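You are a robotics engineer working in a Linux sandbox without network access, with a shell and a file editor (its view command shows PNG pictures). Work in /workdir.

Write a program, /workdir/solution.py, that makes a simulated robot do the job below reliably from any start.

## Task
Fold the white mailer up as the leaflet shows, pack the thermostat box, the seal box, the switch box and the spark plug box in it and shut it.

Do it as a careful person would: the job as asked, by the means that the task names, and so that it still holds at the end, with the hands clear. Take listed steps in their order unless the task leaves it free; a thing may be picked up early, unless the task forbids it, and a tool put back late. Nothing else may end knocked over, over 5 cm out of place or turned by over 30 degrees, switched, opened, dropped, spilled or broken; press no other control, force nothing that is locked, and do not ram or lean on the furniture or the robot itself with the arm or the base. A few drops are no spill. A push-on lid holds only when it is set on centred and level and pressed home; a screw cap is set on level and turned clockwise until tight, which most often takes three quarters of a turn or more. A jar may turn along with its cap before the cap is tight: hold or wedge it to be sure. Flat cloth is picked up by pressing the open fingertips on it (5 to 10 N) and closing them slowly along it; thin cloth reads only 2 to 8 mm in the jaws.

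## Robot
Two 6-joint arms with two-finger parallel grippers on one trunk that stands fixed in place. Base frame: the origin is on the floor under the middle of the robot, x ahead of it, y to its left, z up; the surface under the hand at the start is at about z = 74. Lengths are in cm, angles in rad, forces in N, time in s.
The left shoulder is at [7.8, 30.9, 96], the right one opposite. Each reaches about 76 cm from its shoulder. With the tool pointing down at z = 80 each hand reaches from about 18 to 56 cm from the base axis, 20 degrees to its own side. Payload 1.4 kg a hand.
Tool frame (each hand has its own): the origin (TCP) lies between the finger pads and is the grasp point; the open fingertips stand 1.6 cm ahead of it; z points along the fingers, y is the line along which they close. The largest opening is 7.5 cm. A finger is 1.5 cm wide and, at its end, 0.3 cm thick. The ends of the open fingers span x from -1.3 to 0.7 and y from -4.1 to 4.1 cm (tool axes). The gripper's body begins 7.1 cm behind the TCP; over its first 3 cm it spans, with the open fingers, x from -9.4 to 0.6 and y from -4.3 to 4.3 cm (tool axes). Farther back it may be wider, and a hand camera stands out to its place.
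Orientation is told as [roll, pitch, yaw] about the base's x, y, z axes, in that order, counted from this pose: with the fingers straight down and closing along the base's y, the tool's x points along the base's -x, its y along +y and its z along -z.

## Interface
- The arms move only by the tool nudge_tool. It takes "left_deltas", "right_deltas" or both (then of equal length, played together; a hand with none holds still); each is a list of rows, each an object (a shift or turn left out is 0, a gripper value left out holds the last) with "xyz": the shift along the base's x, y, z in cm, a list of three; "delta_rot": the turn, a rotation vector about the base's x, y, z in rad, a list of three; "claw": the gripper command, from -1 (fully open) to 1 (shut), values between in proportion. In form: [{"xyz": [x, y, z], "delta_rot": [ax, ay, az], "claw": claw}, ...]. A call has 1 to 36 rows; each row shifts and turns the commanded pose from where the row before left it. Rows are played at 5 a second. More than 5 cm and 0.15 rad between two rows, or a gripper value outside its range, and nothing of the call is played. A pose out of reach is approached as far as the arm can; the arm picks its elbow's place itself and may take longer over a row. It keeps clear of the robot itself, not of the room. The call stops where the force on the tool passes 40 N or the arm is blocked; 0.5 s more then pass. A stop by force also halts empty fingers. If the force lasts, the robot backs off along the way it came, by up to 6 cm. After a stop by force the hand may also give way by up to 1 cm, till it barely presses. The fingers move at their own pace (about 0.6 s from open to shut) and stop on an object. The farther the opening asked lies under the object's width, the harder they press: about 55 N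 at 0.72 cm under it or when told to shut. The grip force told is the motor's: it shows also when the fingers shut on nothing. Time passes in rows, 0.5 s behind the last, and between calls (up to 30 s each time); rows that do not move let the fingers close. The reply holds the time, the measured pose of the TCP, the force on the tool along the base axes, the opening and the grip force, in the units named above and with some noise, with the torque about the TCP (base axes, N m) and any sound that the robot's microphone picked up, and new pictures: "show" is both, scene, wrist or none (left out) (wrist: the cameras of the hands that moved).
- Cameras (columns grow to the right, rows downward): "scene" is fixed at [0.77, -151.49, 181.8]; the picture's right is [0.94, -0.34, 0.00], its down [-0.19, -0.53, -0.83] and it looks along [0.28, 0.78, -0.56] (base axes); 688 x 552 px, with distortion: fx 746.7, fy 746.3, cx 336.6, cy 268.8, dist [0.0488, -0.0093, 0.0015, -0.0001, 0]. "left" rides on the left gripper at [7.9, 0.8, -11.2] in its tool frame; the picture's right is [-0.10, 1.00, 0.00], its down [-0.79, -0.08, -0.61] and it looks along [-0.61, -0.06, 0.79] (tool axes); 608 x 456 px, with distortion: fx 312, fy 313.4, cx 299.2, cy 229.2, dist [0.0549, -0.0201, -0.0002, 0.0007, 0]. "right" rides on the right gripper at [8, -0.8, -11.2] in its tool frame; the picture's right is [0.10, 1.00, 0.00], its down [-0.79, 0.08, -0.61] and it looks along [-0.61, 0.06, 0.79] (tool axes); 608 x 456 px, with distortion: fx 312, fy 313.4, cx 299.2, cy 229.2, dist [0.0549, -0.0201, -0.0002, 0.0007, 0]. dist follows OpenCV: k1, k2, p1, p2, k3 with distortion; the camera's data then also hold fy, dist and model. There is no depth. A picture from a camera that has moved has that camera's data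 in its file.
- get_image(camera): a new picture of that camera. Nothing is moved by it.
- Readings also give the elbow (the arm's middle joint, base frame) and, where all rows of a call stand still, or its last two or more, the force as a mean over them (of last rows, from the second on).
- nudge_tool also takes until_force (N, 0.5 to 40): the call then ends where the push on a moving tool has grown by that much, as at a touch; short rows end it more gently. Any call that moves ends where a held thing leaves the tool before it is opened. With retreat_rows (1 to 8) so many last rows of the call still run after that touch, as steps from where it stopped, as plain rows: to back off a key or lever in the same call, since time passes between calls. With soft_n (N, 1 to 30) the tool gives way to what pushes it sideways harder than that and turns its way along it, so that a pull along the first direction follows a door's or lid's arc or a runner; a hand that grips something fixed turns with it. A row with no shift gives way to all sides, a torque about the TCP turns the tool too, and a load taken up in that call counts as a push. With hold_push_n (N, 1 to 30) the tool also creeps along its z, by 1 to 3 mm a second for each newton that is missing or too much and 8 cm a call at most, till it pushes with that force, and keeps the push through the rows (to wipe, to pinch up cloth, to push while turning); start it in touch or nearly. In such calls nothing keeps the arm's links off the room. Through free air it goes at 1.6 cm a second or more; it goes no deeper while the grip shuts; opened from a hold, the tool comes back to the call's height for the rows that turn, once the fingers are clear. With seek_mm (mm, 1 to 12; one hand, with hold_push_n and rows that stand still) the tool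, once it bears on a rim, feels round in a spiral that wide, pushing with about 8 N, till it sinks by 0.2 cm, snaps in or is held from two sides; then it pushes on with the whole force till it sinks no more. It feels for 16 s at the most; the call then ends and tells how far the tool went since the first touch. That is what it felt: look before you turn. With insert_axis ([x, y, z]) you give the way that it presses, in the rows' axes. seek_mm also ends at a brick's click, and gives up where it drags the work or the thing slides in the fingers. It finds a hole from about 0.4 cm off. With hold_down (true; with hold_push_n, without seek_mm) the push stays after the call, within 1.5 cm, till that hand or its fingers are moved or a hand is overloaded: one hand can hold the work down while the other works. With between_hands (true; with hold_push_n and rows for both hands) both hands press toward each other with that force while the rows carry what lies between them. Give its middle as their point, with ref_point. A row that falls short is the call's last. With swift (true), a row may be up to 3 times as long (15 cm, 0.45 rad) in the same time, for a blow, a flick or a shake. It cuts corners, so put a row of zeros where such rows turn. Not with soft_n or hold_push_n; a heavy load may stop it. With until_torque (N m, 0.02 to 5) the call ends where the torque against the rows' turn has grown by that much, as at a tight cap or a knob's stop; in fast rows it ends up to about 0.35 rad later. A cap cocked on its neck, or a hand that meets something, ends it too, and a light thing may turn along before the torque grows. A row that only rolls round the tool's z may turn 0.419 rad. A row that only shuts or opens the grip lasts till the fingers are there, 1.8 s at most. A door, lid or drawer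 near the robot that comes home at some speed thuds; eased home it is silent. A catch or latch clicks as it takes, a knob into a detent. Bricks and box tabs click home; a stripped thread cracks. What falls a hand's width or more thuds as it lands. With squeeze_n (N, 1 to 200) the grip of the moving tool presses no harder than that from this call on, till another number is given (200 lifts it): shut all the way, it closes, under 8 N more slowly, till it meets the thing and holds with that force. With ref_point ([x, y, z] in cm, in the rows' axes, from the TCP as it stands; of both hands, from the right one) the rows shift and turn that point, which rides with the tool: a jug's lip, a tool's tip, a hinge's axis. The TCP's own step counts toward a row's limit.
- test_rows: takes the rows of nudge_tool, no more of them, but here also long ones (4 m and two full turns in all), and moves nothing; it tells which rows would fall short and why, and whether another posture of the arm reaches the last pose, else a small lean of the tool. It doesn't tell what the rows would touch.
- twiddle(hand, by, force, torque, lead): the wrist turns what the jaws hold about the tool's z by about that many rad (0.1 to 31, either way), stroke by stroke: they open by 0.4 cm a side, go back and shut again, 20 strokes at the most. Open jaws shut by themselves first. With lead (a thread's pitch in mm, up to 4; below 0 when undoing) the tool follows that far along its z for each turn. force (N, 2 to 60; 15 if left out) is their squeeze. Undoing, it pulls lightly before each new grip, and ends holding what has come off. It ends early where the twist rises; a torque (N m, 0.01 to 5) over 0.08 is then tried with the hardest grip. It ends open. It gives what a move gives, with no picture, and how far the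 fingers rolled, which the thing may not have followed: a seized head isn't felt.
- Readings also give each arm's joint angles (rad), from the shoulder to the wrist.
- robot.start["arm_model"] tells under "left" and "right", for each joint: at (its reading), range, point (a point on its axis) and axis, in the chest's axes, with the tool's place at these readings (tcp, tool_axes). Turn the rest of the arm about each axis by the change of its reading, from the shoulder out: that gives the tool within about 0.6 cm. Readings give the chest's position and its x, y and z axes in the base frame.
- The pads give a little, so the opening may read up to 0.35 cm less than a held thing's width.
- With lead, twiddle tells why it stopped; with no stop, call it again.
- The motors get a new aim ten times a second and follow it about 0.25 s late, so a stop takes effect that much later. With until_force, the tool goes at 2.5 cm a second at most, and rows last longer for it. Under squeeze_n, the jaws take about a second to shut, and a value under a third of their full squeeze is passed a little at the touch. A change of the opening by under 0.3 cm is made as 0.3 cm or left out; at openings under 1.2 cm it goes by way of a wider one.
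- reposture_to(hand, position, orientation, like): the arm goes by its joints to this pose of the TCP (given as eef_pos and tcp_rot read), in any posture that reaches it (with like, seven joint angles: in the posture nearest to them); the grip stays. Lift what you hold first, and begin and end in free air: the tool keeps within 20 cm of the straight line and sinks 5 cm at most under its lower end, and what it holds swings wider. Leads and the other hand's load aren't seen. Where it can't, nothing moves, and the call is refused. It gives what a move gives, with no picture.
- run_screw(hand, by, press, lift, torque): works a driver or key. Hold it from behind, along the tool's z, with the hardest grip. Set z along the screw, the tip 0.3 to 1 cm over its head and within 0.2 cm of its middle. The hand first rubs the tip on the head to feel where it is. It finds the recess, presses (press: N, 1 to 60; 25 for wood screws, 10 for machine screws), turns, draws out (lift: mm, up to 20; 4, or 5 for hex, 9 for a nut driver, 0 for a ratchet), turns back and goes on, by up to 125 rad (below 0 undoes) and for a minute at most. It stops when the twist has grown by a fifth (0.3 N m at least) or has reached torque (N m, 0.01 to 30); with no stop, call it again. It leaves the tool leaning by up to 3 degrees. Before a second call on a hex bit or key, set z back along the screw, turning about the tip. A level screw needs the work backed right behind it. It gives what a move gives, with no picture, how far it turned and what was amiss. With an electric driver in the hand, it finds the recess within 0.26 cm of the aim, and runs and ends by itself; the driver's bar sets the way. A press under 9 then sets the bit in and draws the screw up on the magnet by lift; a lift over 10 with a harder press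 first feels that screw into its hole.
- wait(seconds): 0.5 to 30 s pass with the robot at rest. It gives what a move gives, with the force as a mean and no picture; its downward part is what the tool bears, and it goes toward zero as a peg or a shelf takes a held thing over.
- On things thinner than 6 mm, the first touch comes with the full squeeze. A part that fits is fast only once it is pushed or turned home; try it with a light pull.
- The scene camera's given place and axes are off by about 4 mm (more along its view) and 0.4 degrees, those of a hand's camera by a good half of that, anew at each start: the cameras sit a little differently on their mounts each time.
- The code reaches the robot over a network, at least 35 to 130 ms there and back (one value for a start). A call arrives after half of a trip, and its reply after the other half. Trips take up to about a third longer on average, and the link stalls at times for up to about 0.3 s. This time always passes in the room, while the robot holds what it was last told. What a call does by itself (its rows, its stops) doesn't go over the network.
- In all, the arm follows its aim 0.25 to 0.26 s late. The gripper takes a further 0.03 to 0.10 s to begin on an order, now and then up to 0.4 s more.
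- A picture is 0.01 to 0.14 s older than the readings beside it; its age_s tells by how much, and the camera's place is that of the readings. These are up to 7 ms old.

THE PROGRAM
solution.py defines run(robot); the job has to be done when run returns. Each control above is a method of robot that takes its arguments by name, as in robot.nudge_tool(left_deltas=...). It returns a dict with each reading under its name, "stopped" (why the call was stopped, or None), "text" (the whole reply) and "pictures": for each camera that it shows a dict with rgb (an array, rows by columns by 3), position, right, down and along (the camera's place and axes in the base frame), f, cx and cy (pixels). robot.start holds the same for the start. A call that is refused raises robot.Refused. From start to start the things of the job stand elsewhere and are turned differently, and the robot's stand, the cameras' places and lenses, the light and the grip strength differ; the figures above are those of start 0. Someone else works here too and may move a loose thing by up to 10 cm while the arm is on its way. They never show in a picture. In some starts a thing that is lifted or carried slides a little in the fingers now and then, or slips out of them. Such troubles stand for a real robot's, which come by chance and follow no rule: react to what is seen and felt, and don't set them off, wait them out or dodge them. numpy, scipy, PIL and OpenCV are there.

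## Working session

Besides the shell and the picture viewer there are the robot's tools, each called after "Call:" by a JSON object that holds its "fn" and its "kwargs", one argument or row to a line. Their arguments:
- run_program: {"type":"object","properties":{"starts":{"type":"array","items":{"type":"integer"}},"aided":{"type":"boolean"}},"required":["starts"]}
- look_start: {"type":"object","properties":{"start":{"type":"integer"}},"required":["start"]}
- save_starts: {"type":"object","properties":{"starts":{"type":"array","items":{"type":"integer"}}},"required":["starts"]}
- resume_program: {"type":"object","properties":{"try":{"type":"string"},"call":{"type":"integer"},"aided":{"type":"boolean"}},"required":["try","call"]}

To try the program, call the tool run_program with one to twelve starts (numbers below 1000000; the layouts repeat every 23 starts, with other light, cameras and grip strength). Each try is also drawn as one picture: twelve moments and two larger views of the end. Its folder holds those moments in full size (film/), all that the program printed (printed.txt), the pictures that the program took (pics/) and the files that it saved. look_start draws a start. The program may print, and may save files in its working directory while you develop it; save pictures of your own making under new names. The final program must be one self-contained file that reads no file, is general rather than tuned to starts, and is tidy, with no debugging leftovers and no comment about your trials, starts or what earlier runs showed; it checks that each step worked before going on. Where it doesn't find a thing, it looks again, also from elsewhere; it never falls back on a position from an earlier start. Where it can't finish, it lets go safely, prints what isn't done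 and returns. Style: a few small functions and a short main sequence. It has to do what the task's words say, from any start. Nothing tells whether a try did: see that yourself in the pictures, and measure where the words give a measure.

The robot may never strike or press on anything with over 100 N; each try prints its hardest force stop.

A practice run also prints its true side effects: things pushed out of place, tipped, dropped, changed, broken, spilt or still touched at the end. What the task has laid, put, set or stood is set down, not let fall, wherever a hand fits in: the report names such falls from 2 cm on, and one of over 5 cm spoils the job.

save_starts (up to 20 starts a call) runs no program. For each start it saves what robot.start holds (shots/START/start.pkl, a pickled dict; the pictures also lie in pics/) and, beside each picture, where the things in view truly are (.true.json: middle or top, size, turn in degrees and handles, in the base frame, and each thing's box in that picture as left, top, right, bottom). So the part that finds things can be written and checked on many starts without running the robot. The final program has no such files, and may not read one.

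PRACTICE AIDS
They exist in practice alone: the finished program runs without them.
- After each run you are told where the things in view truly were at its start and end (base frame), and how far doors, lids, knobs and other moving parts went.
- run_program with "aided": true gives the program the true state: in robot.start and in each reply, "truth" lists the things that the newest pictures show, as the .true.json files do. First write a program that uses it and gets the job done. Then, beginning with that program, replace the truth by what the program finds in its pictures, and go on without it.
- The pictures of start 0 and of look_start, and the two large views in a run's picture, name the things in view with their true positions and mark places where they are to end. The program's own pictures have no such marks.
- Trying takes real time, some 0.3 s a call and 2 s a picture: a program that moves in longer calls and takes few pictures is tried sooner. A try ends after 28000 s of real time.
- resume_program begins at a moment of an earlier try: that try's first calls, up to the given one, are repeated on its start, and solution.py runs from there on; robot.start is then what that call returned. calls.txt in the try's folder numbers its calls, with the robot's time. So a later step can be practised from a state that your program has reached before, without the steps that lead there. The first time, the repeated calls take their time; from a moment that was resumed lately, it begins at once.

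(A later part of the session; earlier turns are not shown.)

```bash
cd /workdir; cat f1.py; cat f2.py; cat dev.py; cat mk; cat v1; cat lg
```

```text
def refresh(bot,S,tag='look'):
    S['B']=now(bot,S['B'],tag);angles_true(bot,S['A'])
def sided(bot,S,a):
    return (S['B'],S['A']) if a is bot.R else (S['B']@MIRROR,flip(S['A']))
def wall_grip(B,y=-1,z=2.2,**k): return Step(B,V(8.49,y,z),Rx(30)@aim(180,0,-90),**k)
def seat_wall(bot,a,B):
    for attempt in range(3):
        bot.grip(a,1.5);bot.move(a,wall_grip(B,z=2.6),rest=0)
        bot.grip(a,0,squeeze_n=8);bot.wait(.5)
        r=bot.move(a,wall_grip(B,z=2.2,F=V(0,0,-14),rows=4));state(bot,'press '+err(bot,a,B))
        bot.move(a,wall_grip(B,z=1.8),rest=0)
        if 'click' in r['text'] or MOCK: return
    raise Fail('no click')
def hold_wall(bot,a,B):
    bot.grip(a,1.5);bot.move(a,wall_grip(B));bot.grip(a,0,squeeze_n=40);bot.move(a,wall_grip(B,F=V(0,0,-15),rows=3))
def leave_wall(bot,a,B):
    bot.move(a,wall_grip(B),rest=0);bot.grip(a,2.6,squeeze_n=200)
    bot.move(a,wall_grip(B,-3.5,9),wall_grip(B@frame([3,0,0]),-6,14),speed=10,rest=0)
def seat(bot,L,R,S):
    if bot.at=='side_right' and not MOCK: L.cmd=L.chain(L.q)[0];L.lost=True;press_front(bot,L,S['B'])
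    B=S['B'];seat_wall(bot,R,B);S['A'].update(Ro=90,Rt=90,Ri=90,B=89)
    expect(bot,None,{});bot.move(R,wall_grip(B),rest=0);bot.grip(R,2.6,squeeze_n=200)
    bot.move(R,wall_grip(B,-2,7.5),wall_grip(B@frame([6,0,0]),-3,10),speed=10,rest=0)
    bot.move(L,front_grip(B),rest=0);bot.grip(L,3,squeeze_n=200)
    bot.move(L,front_grip(B@frame([-2,0,0]),5),front_grip(B@frame([-10,-2,0]),12),speed=12,rest=0)
    refresh(bot,S);B=S['B']
    bot.move(R,wall_grip(B,-2,7.5,w=3.4),wall_grip(B,z=2.6),speed=10,rest=0);hold_wall(bot,R,B);refresh(bot,S)
def ears_left(bot,L,R,S):
    B,A=sided(bot,S,L);ears(bot,L,B,A);tuck_ears(bot,L,B);refresh(bot,S)
def roll(bot,a,h,B,A,rest,tipped):
    C=B@crease('Ro',A)@frame([0,-1,0]);expect(bot,B,A,('F','Ro','Rt','Ri','Lo','Lt','Li','Lfe','Lbe'))
    def tool(lean,tilt): return Rx(tilt)@aim(180,lean,-90)
    bot.travel({a:Step(C,V(17,0,7),tool(58,12),w=0)})
    bot.move(h,rest(),tipped,speed=6);state(bot,'lifted')
    bot.move(a,Step(C,V(15,0,1.2),tool(58,12)),Step(C,V(10.6,0,.8),tool(58,12)),speed=7,free=True);state(bot,'under')
    bot.both({h:[rest(),rest(F=V(0,0,-17),rows=3)],a:[Step(C,V(10.6,0,2.5),tool(58,12))]},speed=5);state(bot,'down')
    if 'truth' in bot.last: B=pose(bot)@np.diag([np.sign(np.linalg.det(B)),1,1,1]);C=B@crease('Ro',A)@frame([0,-1,0])
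    def at(p,lean,w,F=(0,0,0),tilt=30): return Step(C,p,tool(lean,tilt),F,w=w,finger=1)
    def go(tag,*steps,**kw): bot.move(a,*steps,rest=0,**kw);state(bot,'%s %.2f %s'%(tag,a.opening,err(bot,a,C)))
    go('up',*[at(polar(t,10.4-u*2.5)-polar(t+90,.4),58-28*u,3.4*u*u,polar(t+90,1),12+18*u) for u,t in zip(np.linspace(0,1,6),np.linspace(25,92,6))],speed=10)
    go('top',*[at(V(0,0,5.81)+polar(t,2.1)-polar(t+90,np.interp(t,(90,180),(.4,.3))),np.interp(t,(90,195),(30,15)),3.3,polar(t+90,3.5)) for t in (110,130,150,170,185,195)],speed=4)
    go('down',at(V(-2.6,0,4),10,3.3,V(1,0,-3)),at(V(-2.8,0,2.4),3,3.3,V(1,0,-1)),at(V(-3,0,1.1),0,3.3),speed=4)
    go('close',at(V(-2.3,0,1.1),0,2.5),at(V(-.8,0,1.1),0,.8),speed=2,squeeze_n=35)
    bot.grip(a,0,squeeze_n=35);state(bot,'pinch %.2f %s'%(a.opening,err(bot,a,C)))
    seat_wall(bot,a,B)
def side_left(bot,L,R,S):
    B,A=sided(bot,S,L)
    roll(bot,L,R,B,A,lambda **k:wall_grip(B@MIRROR,**k),wall_grip(B@about((-8.8,0,0),Ry(-7.5))@frame([0,0,.3])@MIRROR))
    S['A'].update(Lo=90,Lt=90,Li=90);refresh(bot,S)
    leave_wall(bot,L,S['B']@MIRROR);leave_wall(bot,R,S['B']);expect(bot,S['B'],S['A'])
    bot.travel({a:rest_step(a) for a in (L,R)});refresh(bot,S)
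BOX={'thermostat box':(5.6,5.2,2.6),'switch box':(5.8,3.2,2.6),'seal box':(6,4,1.8),'spark plug box':(8.5,2.3,2.3)}
def pack_box(bot,a,B,name,x0,x1,y,z,along):
    bot.look('scene');t=[x for x in things(bot.truth or []) if x['name']==name]
    p,yaw=(t[0]['centre'],t[0]['yaw']) if t else {'thermostat box':((33,45.2),165),'switch box':((32.9,-43.9),60),'seal box':((52.8,32.2),-61),'spark plug box':((45.7,-41.7),151)}[name]
    lean=20 if along else 38
    for h in sorted(yaw+V(0,180),key=lambda h:-np.cos((h-radial(a,V(p[0],p[1],0)))*D)):
        st=Step(FLOOR,V(p[0],p[1],.8),aim(h,lean),w=7.5)
        if a.solve(st.T) is not None and a.solve(lifted(st,9).T) is not None: break
    else: raise Fail('reach')
    bot.travel({a:lifted(st,8)});bot.move(a,st,speed=7,free=True)
    bot.grip(a,0,squeeze_n=10);w=a.opening;log('box grip',w,name,lean,h)
    rise(bot,[a],9.5)
    at=lambda x,y,z,**k:Step(B,V(x,y,z),Rx(17)@aim(180,lean) if along else aim(90,lean),**k)
    bot.travel({a:at(x0+9,-4,9.5)})
    bot.move(a,at(x0,-2,9.5),at(x0,y-.5,8),at(x0,y,z+1.6),speed=10,free=True);bot.settle(a)
    bot.move(a,at(x1,y,z+1.4),at(x1,y,z+.75+.3*along),speed=4);log(err(bot,a,B))
    bot.grip(a,w+1.1,squeeze_n=200)
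    bot.move(a,at(x1,y-1.5,9),at(x1+6,-6,12),speed=12,rest=0)
def pack(bot,L,R,S):
    for a,*job in ((L,'thermostat box',3.4,3.4,.2,.3,0),(R,'switch box',3,3,.2,.3,0),(L,'seal box',4.4,4.4,0,2.9,0),(R,'spark plug box',2.9,2.3,0,2.9,1)):
        pack_box(bot,a,sided(bot,S,a)[0],*job);bot.travel({a:rest_step(a)});refresh(bot,S)
        log([(x['name'][:6],tf(inv(S['B']),x['centre']),x['yaw'],x['tilt']) for x in things(bot.truth or []) if x['name']==job[0]])
def tuck_grip(B,A,d=1.6,T=None,Lid=None,**k):
    A=dict(A,T=A['T'] if T is None else T,Lid=A['Lid'] if Lid is None else Lid)
    return Step(B,tf(folded('T',A),(2.5,20.91+d,.15)),Rx(A['B']-90+A['Lid']+A['T'])@aim(180,28),**k)
def take_tuck(bot,a,B,A):
    expect(bot,B,A,('T',))
    bot.travel({a:tuck_grip(B,A,9,w=5)})
    bot.move(a,tuck_grip(B,A),speed=7,free=True);bot.grip(a,0,squeeze_n=40)
    bot.move(a,tuck_grip(B,A,F=V(0,0,-10),rows=3));state(bot,'tuck held %.2f'%a.opening)
def leave_tuck(bot,a,B,A):
    bot.move(a,tuck_grip(B,A),rest=0);bot.grip(a,4,squeeze_n=200);bot.move(a,tuck_grip(B,A,9),speed=12,rest=0)
def wing(bot,a,B,A):
    expect(bot,B,A,('T','Rw'))
    C=B@crease('Rw',A)@frame([0,16,0])
    def tool(t): return inv(C)[:3,:3]@B[:3,:3]@aim(np.interp(t,(0,90),(168,130)),62,np.interp(t,(0,90),(14,4)))
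    bot.travel({a:Step(B,V(20,2,11),B[:3,:3].T@C[:3,:3]@tool(0),w=0)})
    bot.move(a,Step(C,polar(-22,4.1)+V(5,0,0),tool(0)),Step(C,polar(-22,4.1),tool(0)),speed=8,free=True)
    sweep(bot,a,C,3.7,-22,160,tool,3,25)
    bot.move(a,*[Step(C,polar(t,3.8),tool(t)) for t in (125,100,70)],Step(C,V(9,0,4.5),tool(70)),speed=9,rest=0);state(bot,'back')
def wing_left(bot,L,R,S):
    take_tuck(bot,R,*sided(bot,S,R));refresh(bot,S);wing(bot,L,*sided(bot,S,L));S['A']['Lw']=92
    leave_tuck(bot,R,*sided(bot,S,R));bot.travel({a:rest_step(a) for a in (L,R)});refresh(bot,S)
def wing_right(bot,L,R,S):
    take_tuck(bot,L,*sided(bot,S,L));refresh(bot,S);wing(bot,R,*sided(bot,S,R));S['A']['Rw']=92
    bot.travel({R:rest_step(R)});refresh(bot,S)
def tuck(bot,L,R,S):
    B,A=sided(bot,S,L);expect(bot,B,A,('T','Lid','Rw','Lw'))
    for ts in ((30,45,60),(75,85,94)):
        bot.move(L,*[tuck_grip(B,A,T=t,Lid=-11*t/94,F=V(0,0,-4),M=V(14,0,0)) for t in ts],speed=10);state(bot,'fold')
    bot.wait(2);state(bot,'held')
    A=dict(A,T=54,Lid=0);bot.move(L,tuck_grip(B,A,T=75),tuck_grip(B,A),speed=12);leave_tuck(bot,L,B,A);S['A']['T']=54;refresh(bot,S)
def corner(B,lid,T=114,b=2.7,w=None,**k):
    a=np.interp(lid,(10,35),(1.4,3))
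    A=dict(B=90,Lid=lid,T=T);p=tf(folded('Lid',A),(2.5,20.91-a,0));q=tf(folded('T',A),(2.5,20.91+b,0));d=p-q
    w=np.linalg.norm(d) if w is None else w
    return Step(B,p,Rx(np.arctan2(d[2],d[1])/D)@aim(180,28),w=w,finger=-1,**k)
def close(bot,L,R,S):
    B,A=sided(bot,S,L);expect(bot,B,A,('T','Lid','Rw','Lw'));R_=aim(180,28)
    top=lambda y,z,w:Step(B,V(2.5,y,z),R_,w=w,finger=-1)
    bot.move(L,top(1,24,4.5),top(6.6,20,4.5),speed=12,free=True)
    for st in (top(6.6,16.8,4.5),top(5.6,15.4,4.2),corner(B,10)):
        bot.move(L,st,speed=4,squeeze_n=12);state(bot,'down %s'%err(bot,L,B))
    for lid in (20,35,50,58,65,71):
        bot.move(L,corner(B,lid),speed=4,squeeze_n=12);state(bot,'lid %d %s'%(lid,err(bot,L,B)))
    bot.move(L,corner(B,72,w=6.5),speed=4,squeeze_n=200);state(bot,'free')
    for lid,P in ((80,1),(90,3),(90,12),(90,0)):
        bot.move(L,corner(B,lid,T=90,w=6.5,F=V(0,0,-P),rows=3),speed=4);state(bot,'press %s'%err(bot,L,B))
    bot.move(L,lifted(corner(B,90,T=90,w=6.5),9),speed=5);state(bot,'up')
    bot.travel({L:rest_step(L)});bot.wait(5);refresh(bot,S)
def corner(B,lid,T,tilt,b=3.6,clear=.3,w=None,**k):
    """One fingertip on the tuck flap, the other over the lid."""
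    A=dict(B=90,Lid=lid,T=T);q=tf(folded('T',A),(0,20.91+b,0));P=folded('Lid',A);u=Rx(tilt)@V(0,1,0)
    span=(tf(inv(P),q)[2]+clear)/-(P[:3,2]@u)
    return Step(B,q+span*u,Rx(tilt)@aim(180,28),w=span if w is None else w,finger=-1,**k)
def backstop(B,y=5.9,x=0,z=3,**k): return Step(B,V(x,y,z),aim(195,55,-90),w=0,**k)
def tuck(bot,L,R,S):
    B,A=sided(bot,S,L);N=S['B'];expect(bot,B,A,('T',))
    bot.travel({R:backstop(N,6.8,16,8)});bot.move(R,backstop(N,6.8,9),backstop(N,6.8,1),backstop(N),speed=10,free=True);state(bot,'stop')
    expect(bot,B,A,('T','Lid','Rw','Lw'))
    for ts in ((30,45,60),(75,85,94)):
        bot.move(L,*[tuck_grip(B,A,T=t,Lid=-11*t/94,F=V(0,0,-4),M=V(14,0,0)) for t in ts],speed=10);state(bot,'fold '+err(bot,L,B))
    bot.wait(2);state(bot,'held')
    A=dict(A,T=54,Lid=0);bot.move(L,tuck_grip(B,A,T=75),tuck_grip(B,A),speed=12);state(bot,'back');leave_tuck(bot,L,B,A);S['A']['T']=54;refresh(bot,S)
def close(bot,L,R,S):
    B,A=sided(bot,S,L);expect(bot,B,A,('T','Lid','Rw','Lw'));N=S['B']
    B=B@frame([0,-.4,-.3]);first=corner(B,0,max(A['T'],40),0,clear=1.2)
    bot.move(L,lifted(first,2.8),lifted(first,1),speed=12,free=True)
    def go(tag,st,**kw):
        bot.firm({L:[st],R:[backstop(N,5.8)]},speed=5,**kw);T=inv(B)@L.tip();m=np.sign(np.linalg.det(B))
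        state(bot,'%s f %s r %s op %.2f F %s R %.1f'%(tag,tf(T,[0,m*L.opening/2,0])[1:],tf(T,[0,-m*L.opening/2,0])[1:],L.opening,(B[:3,:3].T@L.force)[1:],tf(inv(N),R.tip()[:3,3])[1]))
    for lid,T,tilt,clear in ((1,70,0,.8),(4,92,0,.4),(9,108,3,.3),(22,112,10,.3),(38,114,17,.3),(50,115,22,.3),(58,115,24,.3)):
        go(lid,corner(B,lid,T,tilt,clear=clear,F=Rx(lid)@V(0,-2,0)),squeeze_n=25)
    pair=lambda y,z,tilt,w,P=0:Step(B,V(0,y,z),Rx(tilt)@aim(180,28),V(0,0,-P),w,1,rows=3)
    for args in ((-4.2,7.1,20,4.2,2),(-4.4,6.9,17,3.7,3),(-5.9,7,8,5.2,3),(-6.5,6,3,5.2,4)): go('fun',pair(*args))
    L.bias*=0;R.bias*=0
    top=lambda P:Step(B,V(0,-1.3,6.1),Rx(3)@aim(180,28),V(0,0,-P),5.2,-1,rows=3)
    for P in (8,15,22,0):
        bot.move(L,top(P),speed=4,squeeze_n=200);state(bot,'press %s'%err(bot,L,B))
    bot.move(L,lifted(top(0),9),speed=5);state(bot,'up')
    bot.move(R,backstop(N,6.8,2),backstop(N,6.8,11,8),speed=10)
    bot.travel({a:rest_step(a) for a in (L,R)});bot.wait(5);refresh(bot,S)
def log(*a):
    if MOCK: return
    with open('log.txt','a') as f: print(*a,file=f)
import os
MOCK=os.path.exists('mock.py')
VAR={708.5:0,624.6:1,734.0:2,718.0:3,674.4:4}
def now(bot,B=None,tag='look'):
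    bot.look('scene');state(bot,tag,bot.truth)
    for x in things(bot.truth or []):
        if x['name']=='white mailer': return planar(x['centre'][0],x['centre'][1],x['yaw'])
    return B
X9={'right':np.array([[-6.91,-18.08,4.78,-6.92,-18.07,-18.56],[-0.36,-0.92,0.38,4.36,-2.9,-4.01],[0,0.78,0.86,7.19,1.43,0],[-2.36,-0.63,-0.48,-1.2,-1.14,-1.44],[0]*6]),
'left':np.array([[-1.75,1.02,3.11,-16.45,-7.82,-57.26],[-2.3,-0.28,1.65,0.89,3.43,9.83],[0,0.53,0.9,4.72,1.27,0.05],[-3.69,-1.71,-0.58,-0.94,-2.15,-0.05],[0]*6])}
SHORT={'front wall':'F','back wall':'B','lid':'Lid','tuck flap':'T','front ear':'fe','back ear':'be','outer wall':'o','wall top':'t','inner wall':'i','lid wing':'w'}
def things(t): return t['things'] if isinstance(t,dict) else t
def state(bot,tag='',t=None):
    t=t or bot.last.get('truth')
    if not t: log(tag);return
    out={};m=''
    for x in things(t):
        n=x['name']
        if n=='white mailer': m='%s yaw %s tilt %s'%(x['centre'],x['yaw'],x['tilt'])
        elif 'now' in x:
            n=n[13:];pre=''
            if n.startswith(('left','right')): pre=n[0].upper();n=n.split(' ',1)[1]
            out[pre+SHORT[n]]=x['now']
    log('%-14s t=%.0f'%(tag,bot.last['clock']),m,' '.join('%s=%.0f'%(k,v) for k,v in sorted(out.items()) if abs(v)>=1))
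def err(bot,a,B=np.eye(4)):
    return 'tip %s err %s F %s op %.2f'%((inv(B)@a.tip())[:3,3],B[:3,:3].T@(a.tip()[:3,3]-a.tip(a.qd)[:3,3]),B[:3,:3].T@a.force,a.opening)
def ang(bot,name):
    for x in things(bot.last['truth']):
        if x['name']=='white mailer '+name: return x['now']
def pose(bot):
    for x in things(bot.last['truth']):
        if x['name']=='white mailer': return planar(x['centre'][0],x['centre'][1],x['yaw'])
RESUME=None
class Counted:
    def __init__(s,robot,n=0): s.r=robot;s.n=n;s.Refused=robot.Refused;s.start=robot.start
    def __getattr__(s,k):
        def f(*a,**kw): s.n+=1;return getattr(s.r,k)(*a,**kw)
        return f
def checkpoint(bot,name,**extra):
    if MOCK: return
    keep=lambda a:{k:v for k,v in a.__dict__.items() if k!='robot'}
    st={k:v for k,v in bot.robot.start.items() if k not in('pictures','truth','text')}
    pickle.dump(dict(L=keep(bot.L),R=keep(bot.R),n=bot.robot.n,start=st,extra=extra,name=name),open('ck_%s.pkl'%name,'wb'));log('CHECKPOINT',name,bot.robot.n)
def setup(robot):
    robot=Counted(robot)
    if RESUME:
        import base64
        ck=pickle.loads(base64.b64decode(RESUME));first=robot.start;robot.start=ck['start'];robot.n=ck['n']
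        bot=Bot(robot);bot.L.__dict__.update(ck['L']);bot.R.__dict__.update(ck['R']);bot.at=ck['name'];bot.extra=ck['extra']
        if MOCK: robot.r.restore(bot)
        return bot,bot.L,bot.R
    bot=Bot(robot);bot.at=None;bot.extra={}
    for a in (bot.L,bot.R): a.x=X9[a.name]
    return bot,bot.L,bot.R
def stages(robot,*fs,stop=None):
    bot,L,R=setup(robot);S=bot.extra;go=bot.at is None
    if go: S['v']=VAR.get(robot.start['pictures']['scene']['f'],0)
    try:
        for f in fs:
            if go: log('#',f.__name__);f(bot,L,R,S);checkpoint(bot,f.__name__,**S)
            go=go or f.__name__==bot.at
    except (Fail,robot.Refused) as e: print('FAIL',e);log('FAIL',e)
def expect(bot,B,angles,skip=()):
    if MOCK: bot.robot.r.mailer={k:tf(B,solid(k,angles)) for k in PANELS if k not in skip and k!='base'} if B is not None else None
def angles_true(bot,A):
    for x in things(bot.truth or []):
        if 'now' in x:
            n=x['name'][13:];pre=''
            if n.startswith(('left','right')): pre=n[0].upper();n=n.split(' ',1)[1]
            A[pre+SHORT[n]]=x['now']
    return A
#!/bin/bash
# usage: [CK=runs/x/ck_name.pkl] ./mk files
cat core.py model.py dev.py "$@" > solution.py
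if [ -n "$CK" ]; then echo "RESUME='$(base64 -w0 $CK)'" >> solution.py; python3 -c "import pickle;print('call',pickle.load(open('$CK','rb'))['n'])"; fi
python3 -m py_compile solution.py && python3 mock.py ${MS:-9} | grep -E "${MG:-arms|body|table|unreach}|FAIL|time|Error" | uniq | cut -c1-160
#!/bin/bash
# short log between two stage names
./lg 1 | awk "/# $1/{p=1} /# ${2:-zzz}/{p=0} p" | sed 's/ t=[0-9]* / /' | python3 -c "
import sys,re
last={};lp=''
for l in sys.stdin:
    l=l.rstrip()
    m=re.search(r'\[[-0-9., ]*\] yaw \S+( tilt \d+)?',l)
    if m:
        if m.group(0)==lp: l=l.replace(lp,'')
        lp=m.group(0)
    for k,v in re.findall(r'(\w+)=(-?\d+)',l):
        if k in last and abs(last[k]-int(v))<2 and not l.startswith('look'): l=re.sub(r'\b%s=%s\b'%(k,v),'',l)
        else: last[k]=int(v)
    print(re.sub(' +',' ',l)[:170])
"
#!/bin/bash
for d in $(ls -d runs/* | tail -${1:-1}); do echo == $d; cat $d/log.txt | sed 's/tilt 0//;s/, 74\.[12]//;s/  */ /g;s/\[ /[/g;s/ \]/]/g' | grep -E "${2:-.}"; done
```

```bash
cd /workdir; cat mock.py; cat shape.py; cat core.py; cat model.py
```

```text
import sys,importlib.util
from shape import *
class Mock:
    class Refused(Exception): pass
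    def __init__(s,start=9,every=3):
        s.start=pickle.load(open(f'shots/{start}/start.pkl','rb'));s.arms={n:Arm(s.start,n) for n in ('left','right')}
        for a in s.arms.values(): a.qc=a.at.copy();a.opening=7.5
        s.t=0;s.n=0;s.ideal={};s.every=every
    def restore(s,bot):
        for a in (bot.L,bot.R):
            b=s.arms[a.name];b.__dict__.update({k:v.copy() for k,v in a.__dict__.items() if k in('at','pt','ax','home','q','cmd')});b.qc=b.ik(a.cmd@frame(TIP),a.q)[0];b.opening=a.opening
    def reply(s):
        r=dict(stopped=None,text='',clock=s.t,pictures={})
        for n,a in s.arms.items():
            q=np.zeros(7);q[JOINTS]=a.q;r[n+'_joint angles']=list(q);r[n+'_opening']=a.opening;r[n+'_ft_force']=[0,0,0];r[n+'_grip_force']=0
        return r
    def to(s,a,T):
        a.cmd=T;a.qc,ok=a.ik(T@frame(TIP),a.qc)
        if not ok: print('   MOCK unreachable',a.name,T[:3,3],a.qc)
        a.q=np.clip(a.q,a.qc-a.dead[1],a.qc-a.dead[0])
        if s.ideal.get(a.name): a.q=s.ideal[a.name].pop(0)
    def check(s,worst):
        P={n:arm_pieces(a,a.qc,a.opening) for n,a in s.arms.items()}
        for a in s.arms.values(): a.qn=a.q
        d=dist(P['left'],P['right'],3)
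        if d[1]:
            m=d[0]-(2 if 'm4' in d else 1.2 if 'm5' in d else 0)
            if m<worst.get('arms',(.8,))[0]: worst['arms']=(round(float(m),1),)+d[1:]
        if getattr(s,'mailer',None):
            for n,a in s.arms.items():
                H=arm_pieces(a,a.ik(a.cmd@frame(TIP),a.qc)[0] if 0 else a.qn,a.opening)
                for pn,pv in s.mailer.items():
                    d=dist(H,{pn:pv},.5)
                    if d[1] and d[0]<worst.get(n[0]+' '+pn,(9,))[0]: worst[n[0]+' '+pn]=(round(float(d[0]),1),d[1])
        for n,a in s.arms.items():
            del P[n]['upper'];d=dist(P[n],BODY,1.2)
            if d[1] and d[0]<worst.get(n+' body',(9,))[0]: worst[n+' body']=(round(float(d[0]),1),d[1])
            z,k=min((v[:,2].min()-74,k) for k,v in arm_pieces(a,a.q,a.opening).items() if k[:2] not in('f0','f1'))
            if a.tip()[2,3]>73.6 and z<worst.get(n+' table',(.4,))[0]: worst[n+' table']=(round(float(z),1),k)
    def where(s):
        f=sys._getframe();o=[]
        while f:
            if f.f_code.co_filename.endswith('solution.py') and f.f_code.co_name not in('send','move','travel','both','play','f','run','stages','follow'): o.append('%s:%d'%(f.f_code.co_name,f.f_lineno))
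            f=f.f_back
        return o
    def reposture_to(s,hand,position,orientation,like=None):
        a=s.arms[hand];s.to(a,frame(position,rpy2R(orientation)));a.q=a.qc.copy();s.t+=1;w={};s.check(w)
        if w: print('   MOCK jump',s.where(),w)
        return s.reply()
    def nudge_tool(s,left_deltas=None,right_deltas=None,**kw):
        w={};n=len(left_deltas or right_deltas);s.n+=1
        for k in range(n):
            for a,rows in ((s.arms['left'],left_deltas),(s.arms['right'],right_deltas)):
                if rows:
                    r=rows[k];s.to(a,frame(a.cmd[:3,3]+r.get('xyz',0),expR(r.get('delta_rot',np.zeros(3)))@a.cmd[:3,:3]))
                    if 'claw' in r: a.opening=(1-r['claw'])*3.75
            if (n-1-k)%s.every==0: s.check(w)
        s.t+=n*.2+.6
        if w: print('   MOCK',s.where(),w)
        return s.reply()
    def wait(s,seconds): s.t+=seconds;return s.reply()
    def get_image(s,camera): return {'pictures':{camera:None}}
if __name__=='__main__':
    sp=importlib.util.spec_from_file_location('solution','solution.py');m=importlib.util.module_from_spec(sp);sp.loader.exec_module(m)
    r=Mock(int(sys.argv[1]) if len(sys.argv)>1 else 9);m.run(r);print('time',r.t,'calls',r.n)
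from core import *
from scipy.spatial import ConvexHull, cKDTree
import itertools
def box(x,y,z): return np.array(list(itertools.product(x,y,z)),float)
def cyl(a,b,r,n=12):
    a,b=np.array(a,float),np.array(b,float);d=(b-a)/np.linalg.norm(b-a);u=np.cross(d,[.3,.5,.81]);u/=np.linalg.norm(u);v=np.cross(d,u)
    return np.array([p+r*(np.cos(t)*u+np.sin(t)*v) for p in (a,b) for t in np.arange(n)*2*np.pi/n])
def finger():
    lv=[(1.6,-.4,.3,.3),(0,-2,.62,.45),(-1.2,-3.2,.9,.5),(-3.2,-5.6,1.5,.6),(-4.6,-9.4,1.9,1.2),(-6.4,-9.4,2.3,1.4)]
    S=[np.array([(.7,0,z),(.7,t,z),(max(x,-2.2),t,z),(x,t2,z),(x,0,z)]) for z,x,t,t2 in lv]
    return [np.vstack([a,b]) for a,b in zip(S,S[1:])]
def hand_pieces(opening,name='right'):
    P={}
    for sg in (1,-1):
        for i,f in enumerate(finger()): P['f%d%+d'%(i,sg)]=(f+[0,opening/2,0])*[1,sg,1]
    P['rack']=box((-6,.6),(-opening/2-2,opening/2+2),(-7.2,-6.3))
    P['rail']=box((-9.4,.6),(-4.3,4.3),(-8.5,-7.1))
    P['motor']=cyl((-4.4,0,-8.5),(-4.4,0,-19),2.9)
    P['blk']=box((-9.4,-7.2),(-1.2,1.2),(-10.5,-8.5))
    y=-.8 if name=='right' else .8
    P['cam']=box((-1,1),(-1,1),(-1,1))@Ry(-38).T+[8.6,y,-12]
    P['stalk']=cyl((-2,0,-12),(8,y,-12),.45,4)
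    return P
def arm_pieces(a,q,opening):
    T,P,A=a.chain(q);out={k:tf(T,v) for k,v in hand_pieces(opening,a.name).items()}
    w=T[:3,3]+T[:3,:3]@[-4.4,0,-16.65]     # wrist centre
    d5=P[4]-w;d5/=np.linalg.norm(d5)
    out['m5']=cyl(w+d5*3,w+d5*8.5,2.9)
    up=P[3]-w;up/=np.linalg.norm(up)
    out['m4']=cyl(P[3]-A[3]*3.3,P[3]+A[3]*3.3,3.1)
    out['l4']=cyl(P[3],w+d5*5+up*2,2.2)
    out['fore']=cyl(P[3],P[2]+np.cross(A[2],P[2]-P[3])/np.linalg.norm(P[2]-P[3])*6,2.6)
    out['elbow']=cyl(P[2]-A[2]*4.5,P[2]+A[2]*4.5,4)
    out['upper']=cyl(P[1],P[2],3)
    return out
def gjk(A,B):
    v=A[0]-B[0];S=v[None]
    for it in range(40):
        w=A[np.argmin(A@v)]-B[np.argmax(B@v)]
        if v@v-v@w<1e-3*np.sqrt(v@v)+1e-9: break
        S=np.vstack([S,w]);best=None;n=len(S)
        for k in range(n):
            for c in itertools.combinations(range(n-1),k):
                X=S[list(c)+[n-1]]
                if k==0: lam=np.ones(1)
                else:
                    E=X[:-1]-X[-1]
                    try: l=np.linalg.solve(E@E.T,-E@X[-1])
                    except: continue
                    lam=np.r_[l,1-l.sum()]
                if lam.min()<-1e-9: continue
                p=lam@X
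                if best is None or p@p<best[0]@best[0]: best=(p,X)
        v,S=best
        if v@v<1e-8 or len(S)==4: return 0.
    return np.sqrt(v@v)
def dist(PA,PB,lim=8):
    c=[]
    SA={k:(v.mean(0),np.linalg.norm(v-v.mean(0),axis=1).max()) for k,v in PA.items()};SB={k:(v.mean(0),np.linalg.norm(v-v.mean(0),axis=1).max()) for k,v in PB.items()}
    for ka,(ca,ra) in SA.items():
        for kb,(cb,rb) in SB.items():
            d=ca-cb;n=np.linalg.norm(d)
            if n-ra-rb<lim: u=d/n;c.append(((PA[ka]@u).min()-(PB[kb]@u).max(),ka,kb))
    best=(lim,None,None)
    for lb,ka,kb in sorted(c):
        if lb>=best[0]: break
        d=gjk(PA[ka],PB[kb])
        if d<best[0]: best=(d,ka,kb)
        if d==0: break
    return best
BODY={'plate':box((-6,16),(-43,43),(79,85.3))}
import numpy as np, cv2, pickle, time, re
from scipy.spatial.transform import Rotation as Rot
np.set_printoptions(precision=2,suppress=True,linewidth=200)
D=np.pi/180
R0=np.diag([-1.,1,-1])
JOINTS=[0,1,3,4,5,6]
KP=np.array([80,80,80,10,10,10.])
TIP=np.array([.15,0,1.6])
TABLE=74.
def rod(a,t):
    K=np.array([[0,-a[2],a[1]],[a[2],0,-a[0]],[-a[1],a[0],0]])
    return np.eye(3)+np.sin(t)*K+(1-np.cos(t))*K@K
def frame(p,R=np.eye(3)):
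    T=np.eye(4);T[:3,:3]=R;T[:3,3]=p;return T
def expR(v): return cv2.Rodrigues(np.asarray(v,float))[0]
def logR(R): return Rot.from_matrix(R).as_rotvec()
def se3(v): return frame(v[:3],expR(v[3:]))
def inv(T): return frame(-T[:3,:3].T@T[:3,3],T[:3,:3].T)
def tf(T,P): return np.asarray(P,float)@T[:3,:3].T+T[:3,3]
def Rx(a): return rod((1,0,0),a*D)
def Ry(a): return rod((0,1,0),a*D)
def Rz(a): return rod((0,0,1),a*D)
def planar(x,y,yaw,z=TABLE): return frame([x,y,z],Rz(yaw))
def aim(heading,lean,spin=0): return Rz(heading)@Ry(-lean)@Rz(spin)@R0
def rpy2R(r): return Rot.from_euler('xyz',r).as_matrix()@R0
def R2rpy(R): return Rot.from_matrix(R@R0.T).as_euler('xyz')
def between(A,B,u): return frame(A[:3,3]*(1-u)+B[:3,3]*u,expR(u*logR(B[:3,:3]@A[:3,:3].T))@A[:3,:3])
def gap(A,B): return np.linalg.norm(A[:3,3]-B[:3,3]),np.linalg.norm(logR(B[:3,:3]@A[:3,:3].T))
class Fail(Exception): pass
class Arm:
    def __init__(s,robot,name):
        st=robot if isinstance(robot,dict) else robot.start
        s.robot=robot;s.name=name;m=st['arm_model'][name]
        s.at=np.array(m['at'])[JOINTS];s.rng=np.array(m['range'])[JOINTS]
        C=np.array(st['chest axes']).T;c=np.array(st['chest position'])
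        s.pt=np.array(m['point'])[JOINTS]@C.T+c;s.ax=np.array(m['axis'])[JOINTS]@C.T
        s.ax/=np.linalg.norm(s.ax,axis=1)[:,None]
        s.home=frame(C@np.array(m['tcp'])+c,Rot.from_matrix(C@np.array(m['tool_axes']).T).as_matrix())
        s.x=np.zeros((5,6));s.q=s.at.copy();s.qd=s.q.copy();s.side=np.zeros(6);s.play=np.zeros(6)
        s.cmd=s.home.copy();s.qc=s.q.copy();s.bias=np.zeros(6);s.claw=-1.;s.wrench=np.zeros(6);s.load=0.
        s.dead=np.array([[-7,-26,-15,-18,-13,-13],[5,19,16,10,12,11]])/1000
    def chain(s,q):
        R=np.eye(3);t=np.zeros(3);P=np.empty((6,3));A=np.empty((6,3))
        for i in range(6):
            P[i]=R@s.pt[i]+t;A[i]=R@s.ax[i]
            Ri=cv2.Rodrigues(s.ax[i]*(q[i]-s.at[i]))[0]
            t=t+R@(s.pt[i]-Ri@s.pt[i]);R=R@Ri
        return frame(t,R)@s.home,P,A
    def gravity(s,q):
        T,P,A=s.chain(q)
        c=np.array([(P[1]+P[2])/2,(P[2]+P[3])/2,P[3],P[4],P[5],tf(T,[-4,0,-9])])
        m=np.array([1.2,.9,.35,.4,.4,.6])[None]*(np.array([2,3,3,4,5,6])[None]>np.arange(6)[:,None])
        lever=(m@c-m.sum(1)[:,None]*P)/100
        return 9.81*(A[:,1]*lever[:,0]-A[:,0]*lever[:,1])
    def tcp(s,q,x=None,play=None,g=None):
        x=s.x if x is None else x
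        dq=(x[0]+x[2]*(s.gravity(q) if g is None else g)+x[3]*(s.play if play is None else play))/1000
        return se3(x[4]*[.1,.1,.1,.001,.001,.001])@s.chain(q+dq)[0]
    def tip(s,q=None): return s.tcp(s.q if q is None else q)@frame(TIP)
    def jac(s,q):
        T,P,A=s.chain(q);return np.vstack([np.cross(A,tf(T,TIP)-P).T,A.T])
    def ik(s,T,q=None,n=60):
        q=(s.qd if q is None else q).copy();W=np.array([.05,.05,.05,1,1,1])
        for k in range(n):
            C=s.tip(q);e=np.r_[T[:3,3]-C[:3,3],logR(T[:3,:3]@C[:3,:3].T)]*W
            if np.abs(e).max()<2e-4: break
            J=s.jac(q)*W[:,None];dq=J.T@np.linalg.solve(J@J.T+2e-4*np.eye(6),e)
            q=np.clip(q+dq*min(1,.4/np.abs(dq).max()),s.rng[:,0]+.04,s.rng[:,1]-.04)
        return q,np.abs(e).max()<3e-3
    def solve(s,T):
        d=T[:3,3]-s.pt[0]
        for q in [s.qd]+[np.array([-np.arctan2(d[1],d[0]),.5,1.4,1.,1.57,t]) for t in (0,-1.6,1.6)]:
            q,ok=s.ik(T,q,30)
            if ok: return q
    def give(s,n):
        J=s.jac(s.q)[:3];return n@(J/KP/100)@J.T@n
    def read(s,r):
        q=np.array(r[s.name+'_joint angles'])[JOINTS]
        s.play=np.clip(s.play+(q-s.q)/.004,-1,1);s.q=q
        s.opening=r[s.name+'_opening'];s.force=np.array(r[s.name+'_ft_force'])
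    def order(s,q,side,wrench):
        lag=s.dead.mean(0)+side*(s.dead[1]-s.dead[0])/2
        return np.clip(q+lag+s.bias+s.jac(q).T@wrench/100/KP,s.rng[:,0]+.005,s.rng[:,1]-.005)
def claw_of(w): return float(np.clip(1-w/3.75,-1,1))
class Step:
    """Tip pose and force, given in a frame that may be mirrored; finger picks the pad that stands at p."""
    def __init__(s,B,p,R,F=(0,0,0),w=None,finger=0,ask=None,rows=1,M=(0,0,0),along=(0,0,0)):
        hand=np.sign(np.linalg.det(B[:3,:3]));pad=R@[0,finger*(w or 0)/2,0]
        s.T=B@frame(p-pad,R)@np.diag([1,hand,1,1])
        s.wrench=np.r_[B[:3,:3]@F,hand*B[:3,:3]@(np.cross(pad,F)+M)]
        s.w=w if ask is None else ask;s.rows=rows;s.along=B[:3,:3]@along;s.B=B
WORLD=np.eye(4)
MIRROR=np.diag([-1.,1,1,1])
class Bot:
    def __init__(s,robot):
        s.robot=robot;s.L=Arm(robot,'left');s.R=Arm(robot,'right');s.last=robot.start
        for a in (s.L,s.R): a.read(robot.start)
    def took(s,r):
        s.last=r
        for a in (s.L,s.R): a.read(r)
        return r
    def travel(s,goals,speed=18.,**kw):
        plans={}
        for a,st in goals.items():
            if getattr(a,'lost',0):
                s.took(s.robot.reposture_to(hand=a.name,position=list(a.cmd[:3,3]),orientation=list(R2rpy(a.cmd[:3,:3])),like=s.last[a.name+'_joint angles']));a.lost=False
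            q=a.solve(st.T)
            if q is None: raise Fail('%s out of reach %s'%(a.name,st.T[:3,3]))
            n=int(max(gap(a.tip(a.qd),st.T)[0]/speed/.2,np.abs(q-a.qd).max()/.12))+2
            u=np.linspace(0,1,n+1)[:,None];end=a.claw if st.w is None else claw_of(st.w)
            plans[a]=np.r_[a.qd,a.wrench,a.claw]*(1-u)+np.r_[q,st.wrench,end]*u
        return s.play(plans,**kw)
    def plan(s,a,steps,speed):
        """joint target, wrench and claw, one set per row"""
        T=a.tip(a.qd);q=a.qd;rows=[np.r_[q,a.wrench,a.claw]]
        for st in steps:
            d,t=gap(T,st.T);n=max(st.rows,int(np.ceil(max(d,t*22)/(speed*.2)-1e-6)))
            a0=rows[-1][6:];a1=np.r_[st.wrench+np.r_[a.load*st.along,0,0,0],a0[-1] if st.w is None else claw_of(st.w)]
            for k in range(1,n+1):
                q,ok=a.ik(between(T,st.T,k/n),q)
                if not ok: raise Fail('%s out of reach %s %s'%(a.name,st.T[:3,3],q))
                rows.append(np.r_[q,a0+(a1-a0)*k/n])
            T=st.T
        return np.array(rows)
    def both(s,moves,speed=3.,**kw):
        return s.play({a:s.plan(a,steps,speed) for a,steps in moves.items()},**kw)
    def play(s,plans,rest=1,**kw):
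        n=max(len(P) for P in plans.values())-1;orders={}
        for a,P in plans.items():
            u=np.linspace(0,len(P)-1,n+1);P=np.stack([np.interp(u,np.arange(len(P)),c) for c in P.T],1);Q=P[:,:6];O=[]
            for k in range(1,n+1):
                a.side=np.clip(a.side+np.clip((Q[min(k+1,n)]-Q[k-1])/.0015,-1,1),-1,1)
                O.append((a.order(Q[k],a.side,P[k,6:12]),P[k,12],Q[k]))
            orders[a]=O+[O[-1]]*rest
            a.moved=Q[-1]-Q[max(0,n-4)];a.qd=Q[-1];a.wrench=P[-1,6:12];a.qc,a.claw=O[-1][:2]
        return s.send(orders,**kw)
    def follow(s,moves,load,most,chunk=3,speed=6.,**kw):
        for a in moves: a.load=a.load if load is None else load
        for i in range(0,len(next(iter(moves.values()))),chunk):
            part={a:steps[i:i+chunk] for a,steps in moves.items()};s.both(part,speed,rest=0,**kw)
            for a,steps in part.items():
                st=steps[-1];n=st.along;e=(st.T-a.tip())[:3,3]
                a.load=float(np.clip(a.load+.7*(e@n)/a.give(n),0,most))
                state(s,'  %s %s e %s load %.1f F %s'%(a.name[0],tf(inv(st.B),a.tip()[:3,3]),st.B[:3,:3].T@e,a.load,st.B[:3,:3].T@a.force))
    def firm(s,moves,gain=.8,most=10,**kw):
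        r=s.both(moves,**kw)
        for a in moves:
            a.bias=a.bias+gain*(a.qd-a.q);J=a.jac(a.q)[:3]
            a.bias*=most/max(most,np.linalg.norm(np.linalg.solve((J/KP/100)@J.T,J@a.bias)))
        return r
    def move(s,a,*steps,free=False,**kw):
        r=s.both({a:steps},**kw)
        if free: s.learn(a)
        return r
    def send(s,orders,**kw):
        k=0;n=len(next(iter(orders.values())))
        while k<n:
            rows={a:[] for a in orders};source=[]
            while k<n:
                G={a:a.chain(O[k][0])[0] for a,O in orders.items()}
                m=int(max(max(gap(a.cmd,G[a])[0]/4.8,gap(a.cmd,G[a])[1]/.145) for a in G))+1
                if len(source)+m>36: break
                for a in G:
                    rows[a]+=[{'xyz':list((G[a][:3,3]-a.cmd[:3,3])/m),'delta_rot':list(logR(G[a][:3,:3]@a.cmd[:3,:3].T)/m),'claw':float(orders[a][k][1])}]*m
                    a.cmd=G[a]
                    if MOCK: s.robot.r.ideal.setdefault(a.name,[]).extend([orders[a][k][2] if len(orders[a][k])>2 else a.qd]*m)
                source+=[k]*m;k+=1
            r=s.took(s.robot.nudge_tool(**{a.name+'_deltas':v for a,v in rows.items()},**kw))
            extra=[t for t in r['text'].split('\n') if t and not t.startswith(('left_','right_','chest','clock','left joints','right joints'))]
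            if extra: log('  >>',extra)
            if r['stopped'] and 'left the tool' in r['stopped']:
                for a in (s.L,s.R):
                    a.cmd=frame(r[a.name+'_eef_pos'],rpy2R(r[a.name+'_tcp_rot']));a.lost=True
                    orders.setdefault(a,[(a.qc,a.claw)]*n)
                k=source[int(re.search(r'row (\d+)',r['stopped']).group(1))-1]
                log('  forces',s.L.force,s.R.force)
            elif r['stopped'] or 'out of reach' in r['text']: raise Fail('short')
        return r
    def learn(s,a):
        e=a.qc-a.q
        for j in range(6):
            if abs(a.moved[j])>.004 and abs(a.side[j])==1:
                k=int(a.side[j]>0);a.dead[k,j]+=.6*(np.clip(e[j],a.dead[k,j]-.01,a.dead[k,j]+.01)-a.dead[k,j])
    def settle(s,a,tol=.0025,n=4):
        goal=a.qd.copy()
        for i in range(n):
            e=goal-a.q;big=np.abs(e)>tol*np.array([.6,.6,1,2,2,4])
            if not big.any(): break
            side=np.where(big,np.sign(e),0);qc=a.order(np.where(big,goal,a.q),side,a.wrench)
            s.send({a:[(qc,a.claw)]*3});a.qc=qc;a.side=side
            for j in np.where(big)[0]: a.dead[int(side[j]>0),j]+=.7*np.clip(goal[j]-a.q[j],-.01,.01)
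        return i
    def grip(s,a,w,**kw):
        a.claw=claw_of(w);s.send({a:[(a.qc,a.claw)]*2},**kw)
    def wait(s,t): s.took(s.robot.wait(seconds=t))
    def look(s,cam):
        r=s.robot.get_image(camera=cam);s.truth=r.get('truth');return r['pictures'][cam]
def both_sides(half): return half+[(-x,y) for x,y in half[::-1]]
EAR=[(8.49,5.4),(12.9,5.4),(13.3,5.85),(13.3,9.13),(10.85,10.55),(8.49,10.72)]
# panel: parent, a point of its crease, the heading in which it lies from the crease, outline; all in the flat blank
PANELS={
 'base':(None,(0,0),0,both_sides([(8.83,-5.15),(8.83,5.15)])),
 'F':('base',(0,-5.15),-90,both_sides([(8.49,-10.85),(8.49,-5.15)])),
 'B':('base',(0,5.15),90,both_sides([(8.49,5.15),(8.49,10.95)])),
 'Lid':('B',(0,10.95),90,both_sides([(7.72,10.95),(7.72,20.91)])),
 'T':('Lid',(0,20.91),90,both_sides([(7.35,20.91),(7.35,23.8),(6.66,25.43),(5.03,26.1)]))}
for side,sg in (('R',1),('L',-1)):
    for name,parent,x,shape in (('fe','F',8.49,[(x,-y) for x,y in EAR]),('be','B',8.49,EAR),
        ('o','base',8.83,[(8.83,-5.24),(14.64,-5.24),(14.64,5.24),(8.83,5.24)]),
        ('t',side+'o',14.64,[(14.64,-4.8),(15.32,-4.8),(15.32,4.8),(14.64,4.8)]),
        ('i',side+'t',15.32,[(15.32,-4.8),(20.95,-4.55),(20.95,4.55),(15.32,4.8)]),
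        ('w','Lid',7.72,[(7.72,11.2),(8.9,11.42),(10,12.03),(11.1,13.1),(12.7,15.42),(12.7,18.5),(7.72,20.15)])):
        PANELS[side+name]=(parent,(sg*x,0),90-90*sg,[(sg*x,y) for x,y in shape])
def crease(name,angles,flat=False):
    """Frame on a crease, in the base's frame: x runs out along the unfolded flap, z the way it folds."""
    parent,p,heading,_=PANELS[name]
    return folded(parent,angles)@frame([*p,.15],Rz(heading))
def folded(name,angles):
    """Where the flat blank's points of this panel go."""
    parent,p,heading,_=PANELS[name]
    if parent is None: return np.eye(4)
    return crease(name,angles)@frame([0,0,0],Ry(-angles.get(name,0)))@inv(frame([*p,.15],Rz(heading)))
def solid(name,angles):
    return tf(folded(name,angles),[(x,y,z) for x,y in PANELS[name][3] for z in (0,.3)])
```

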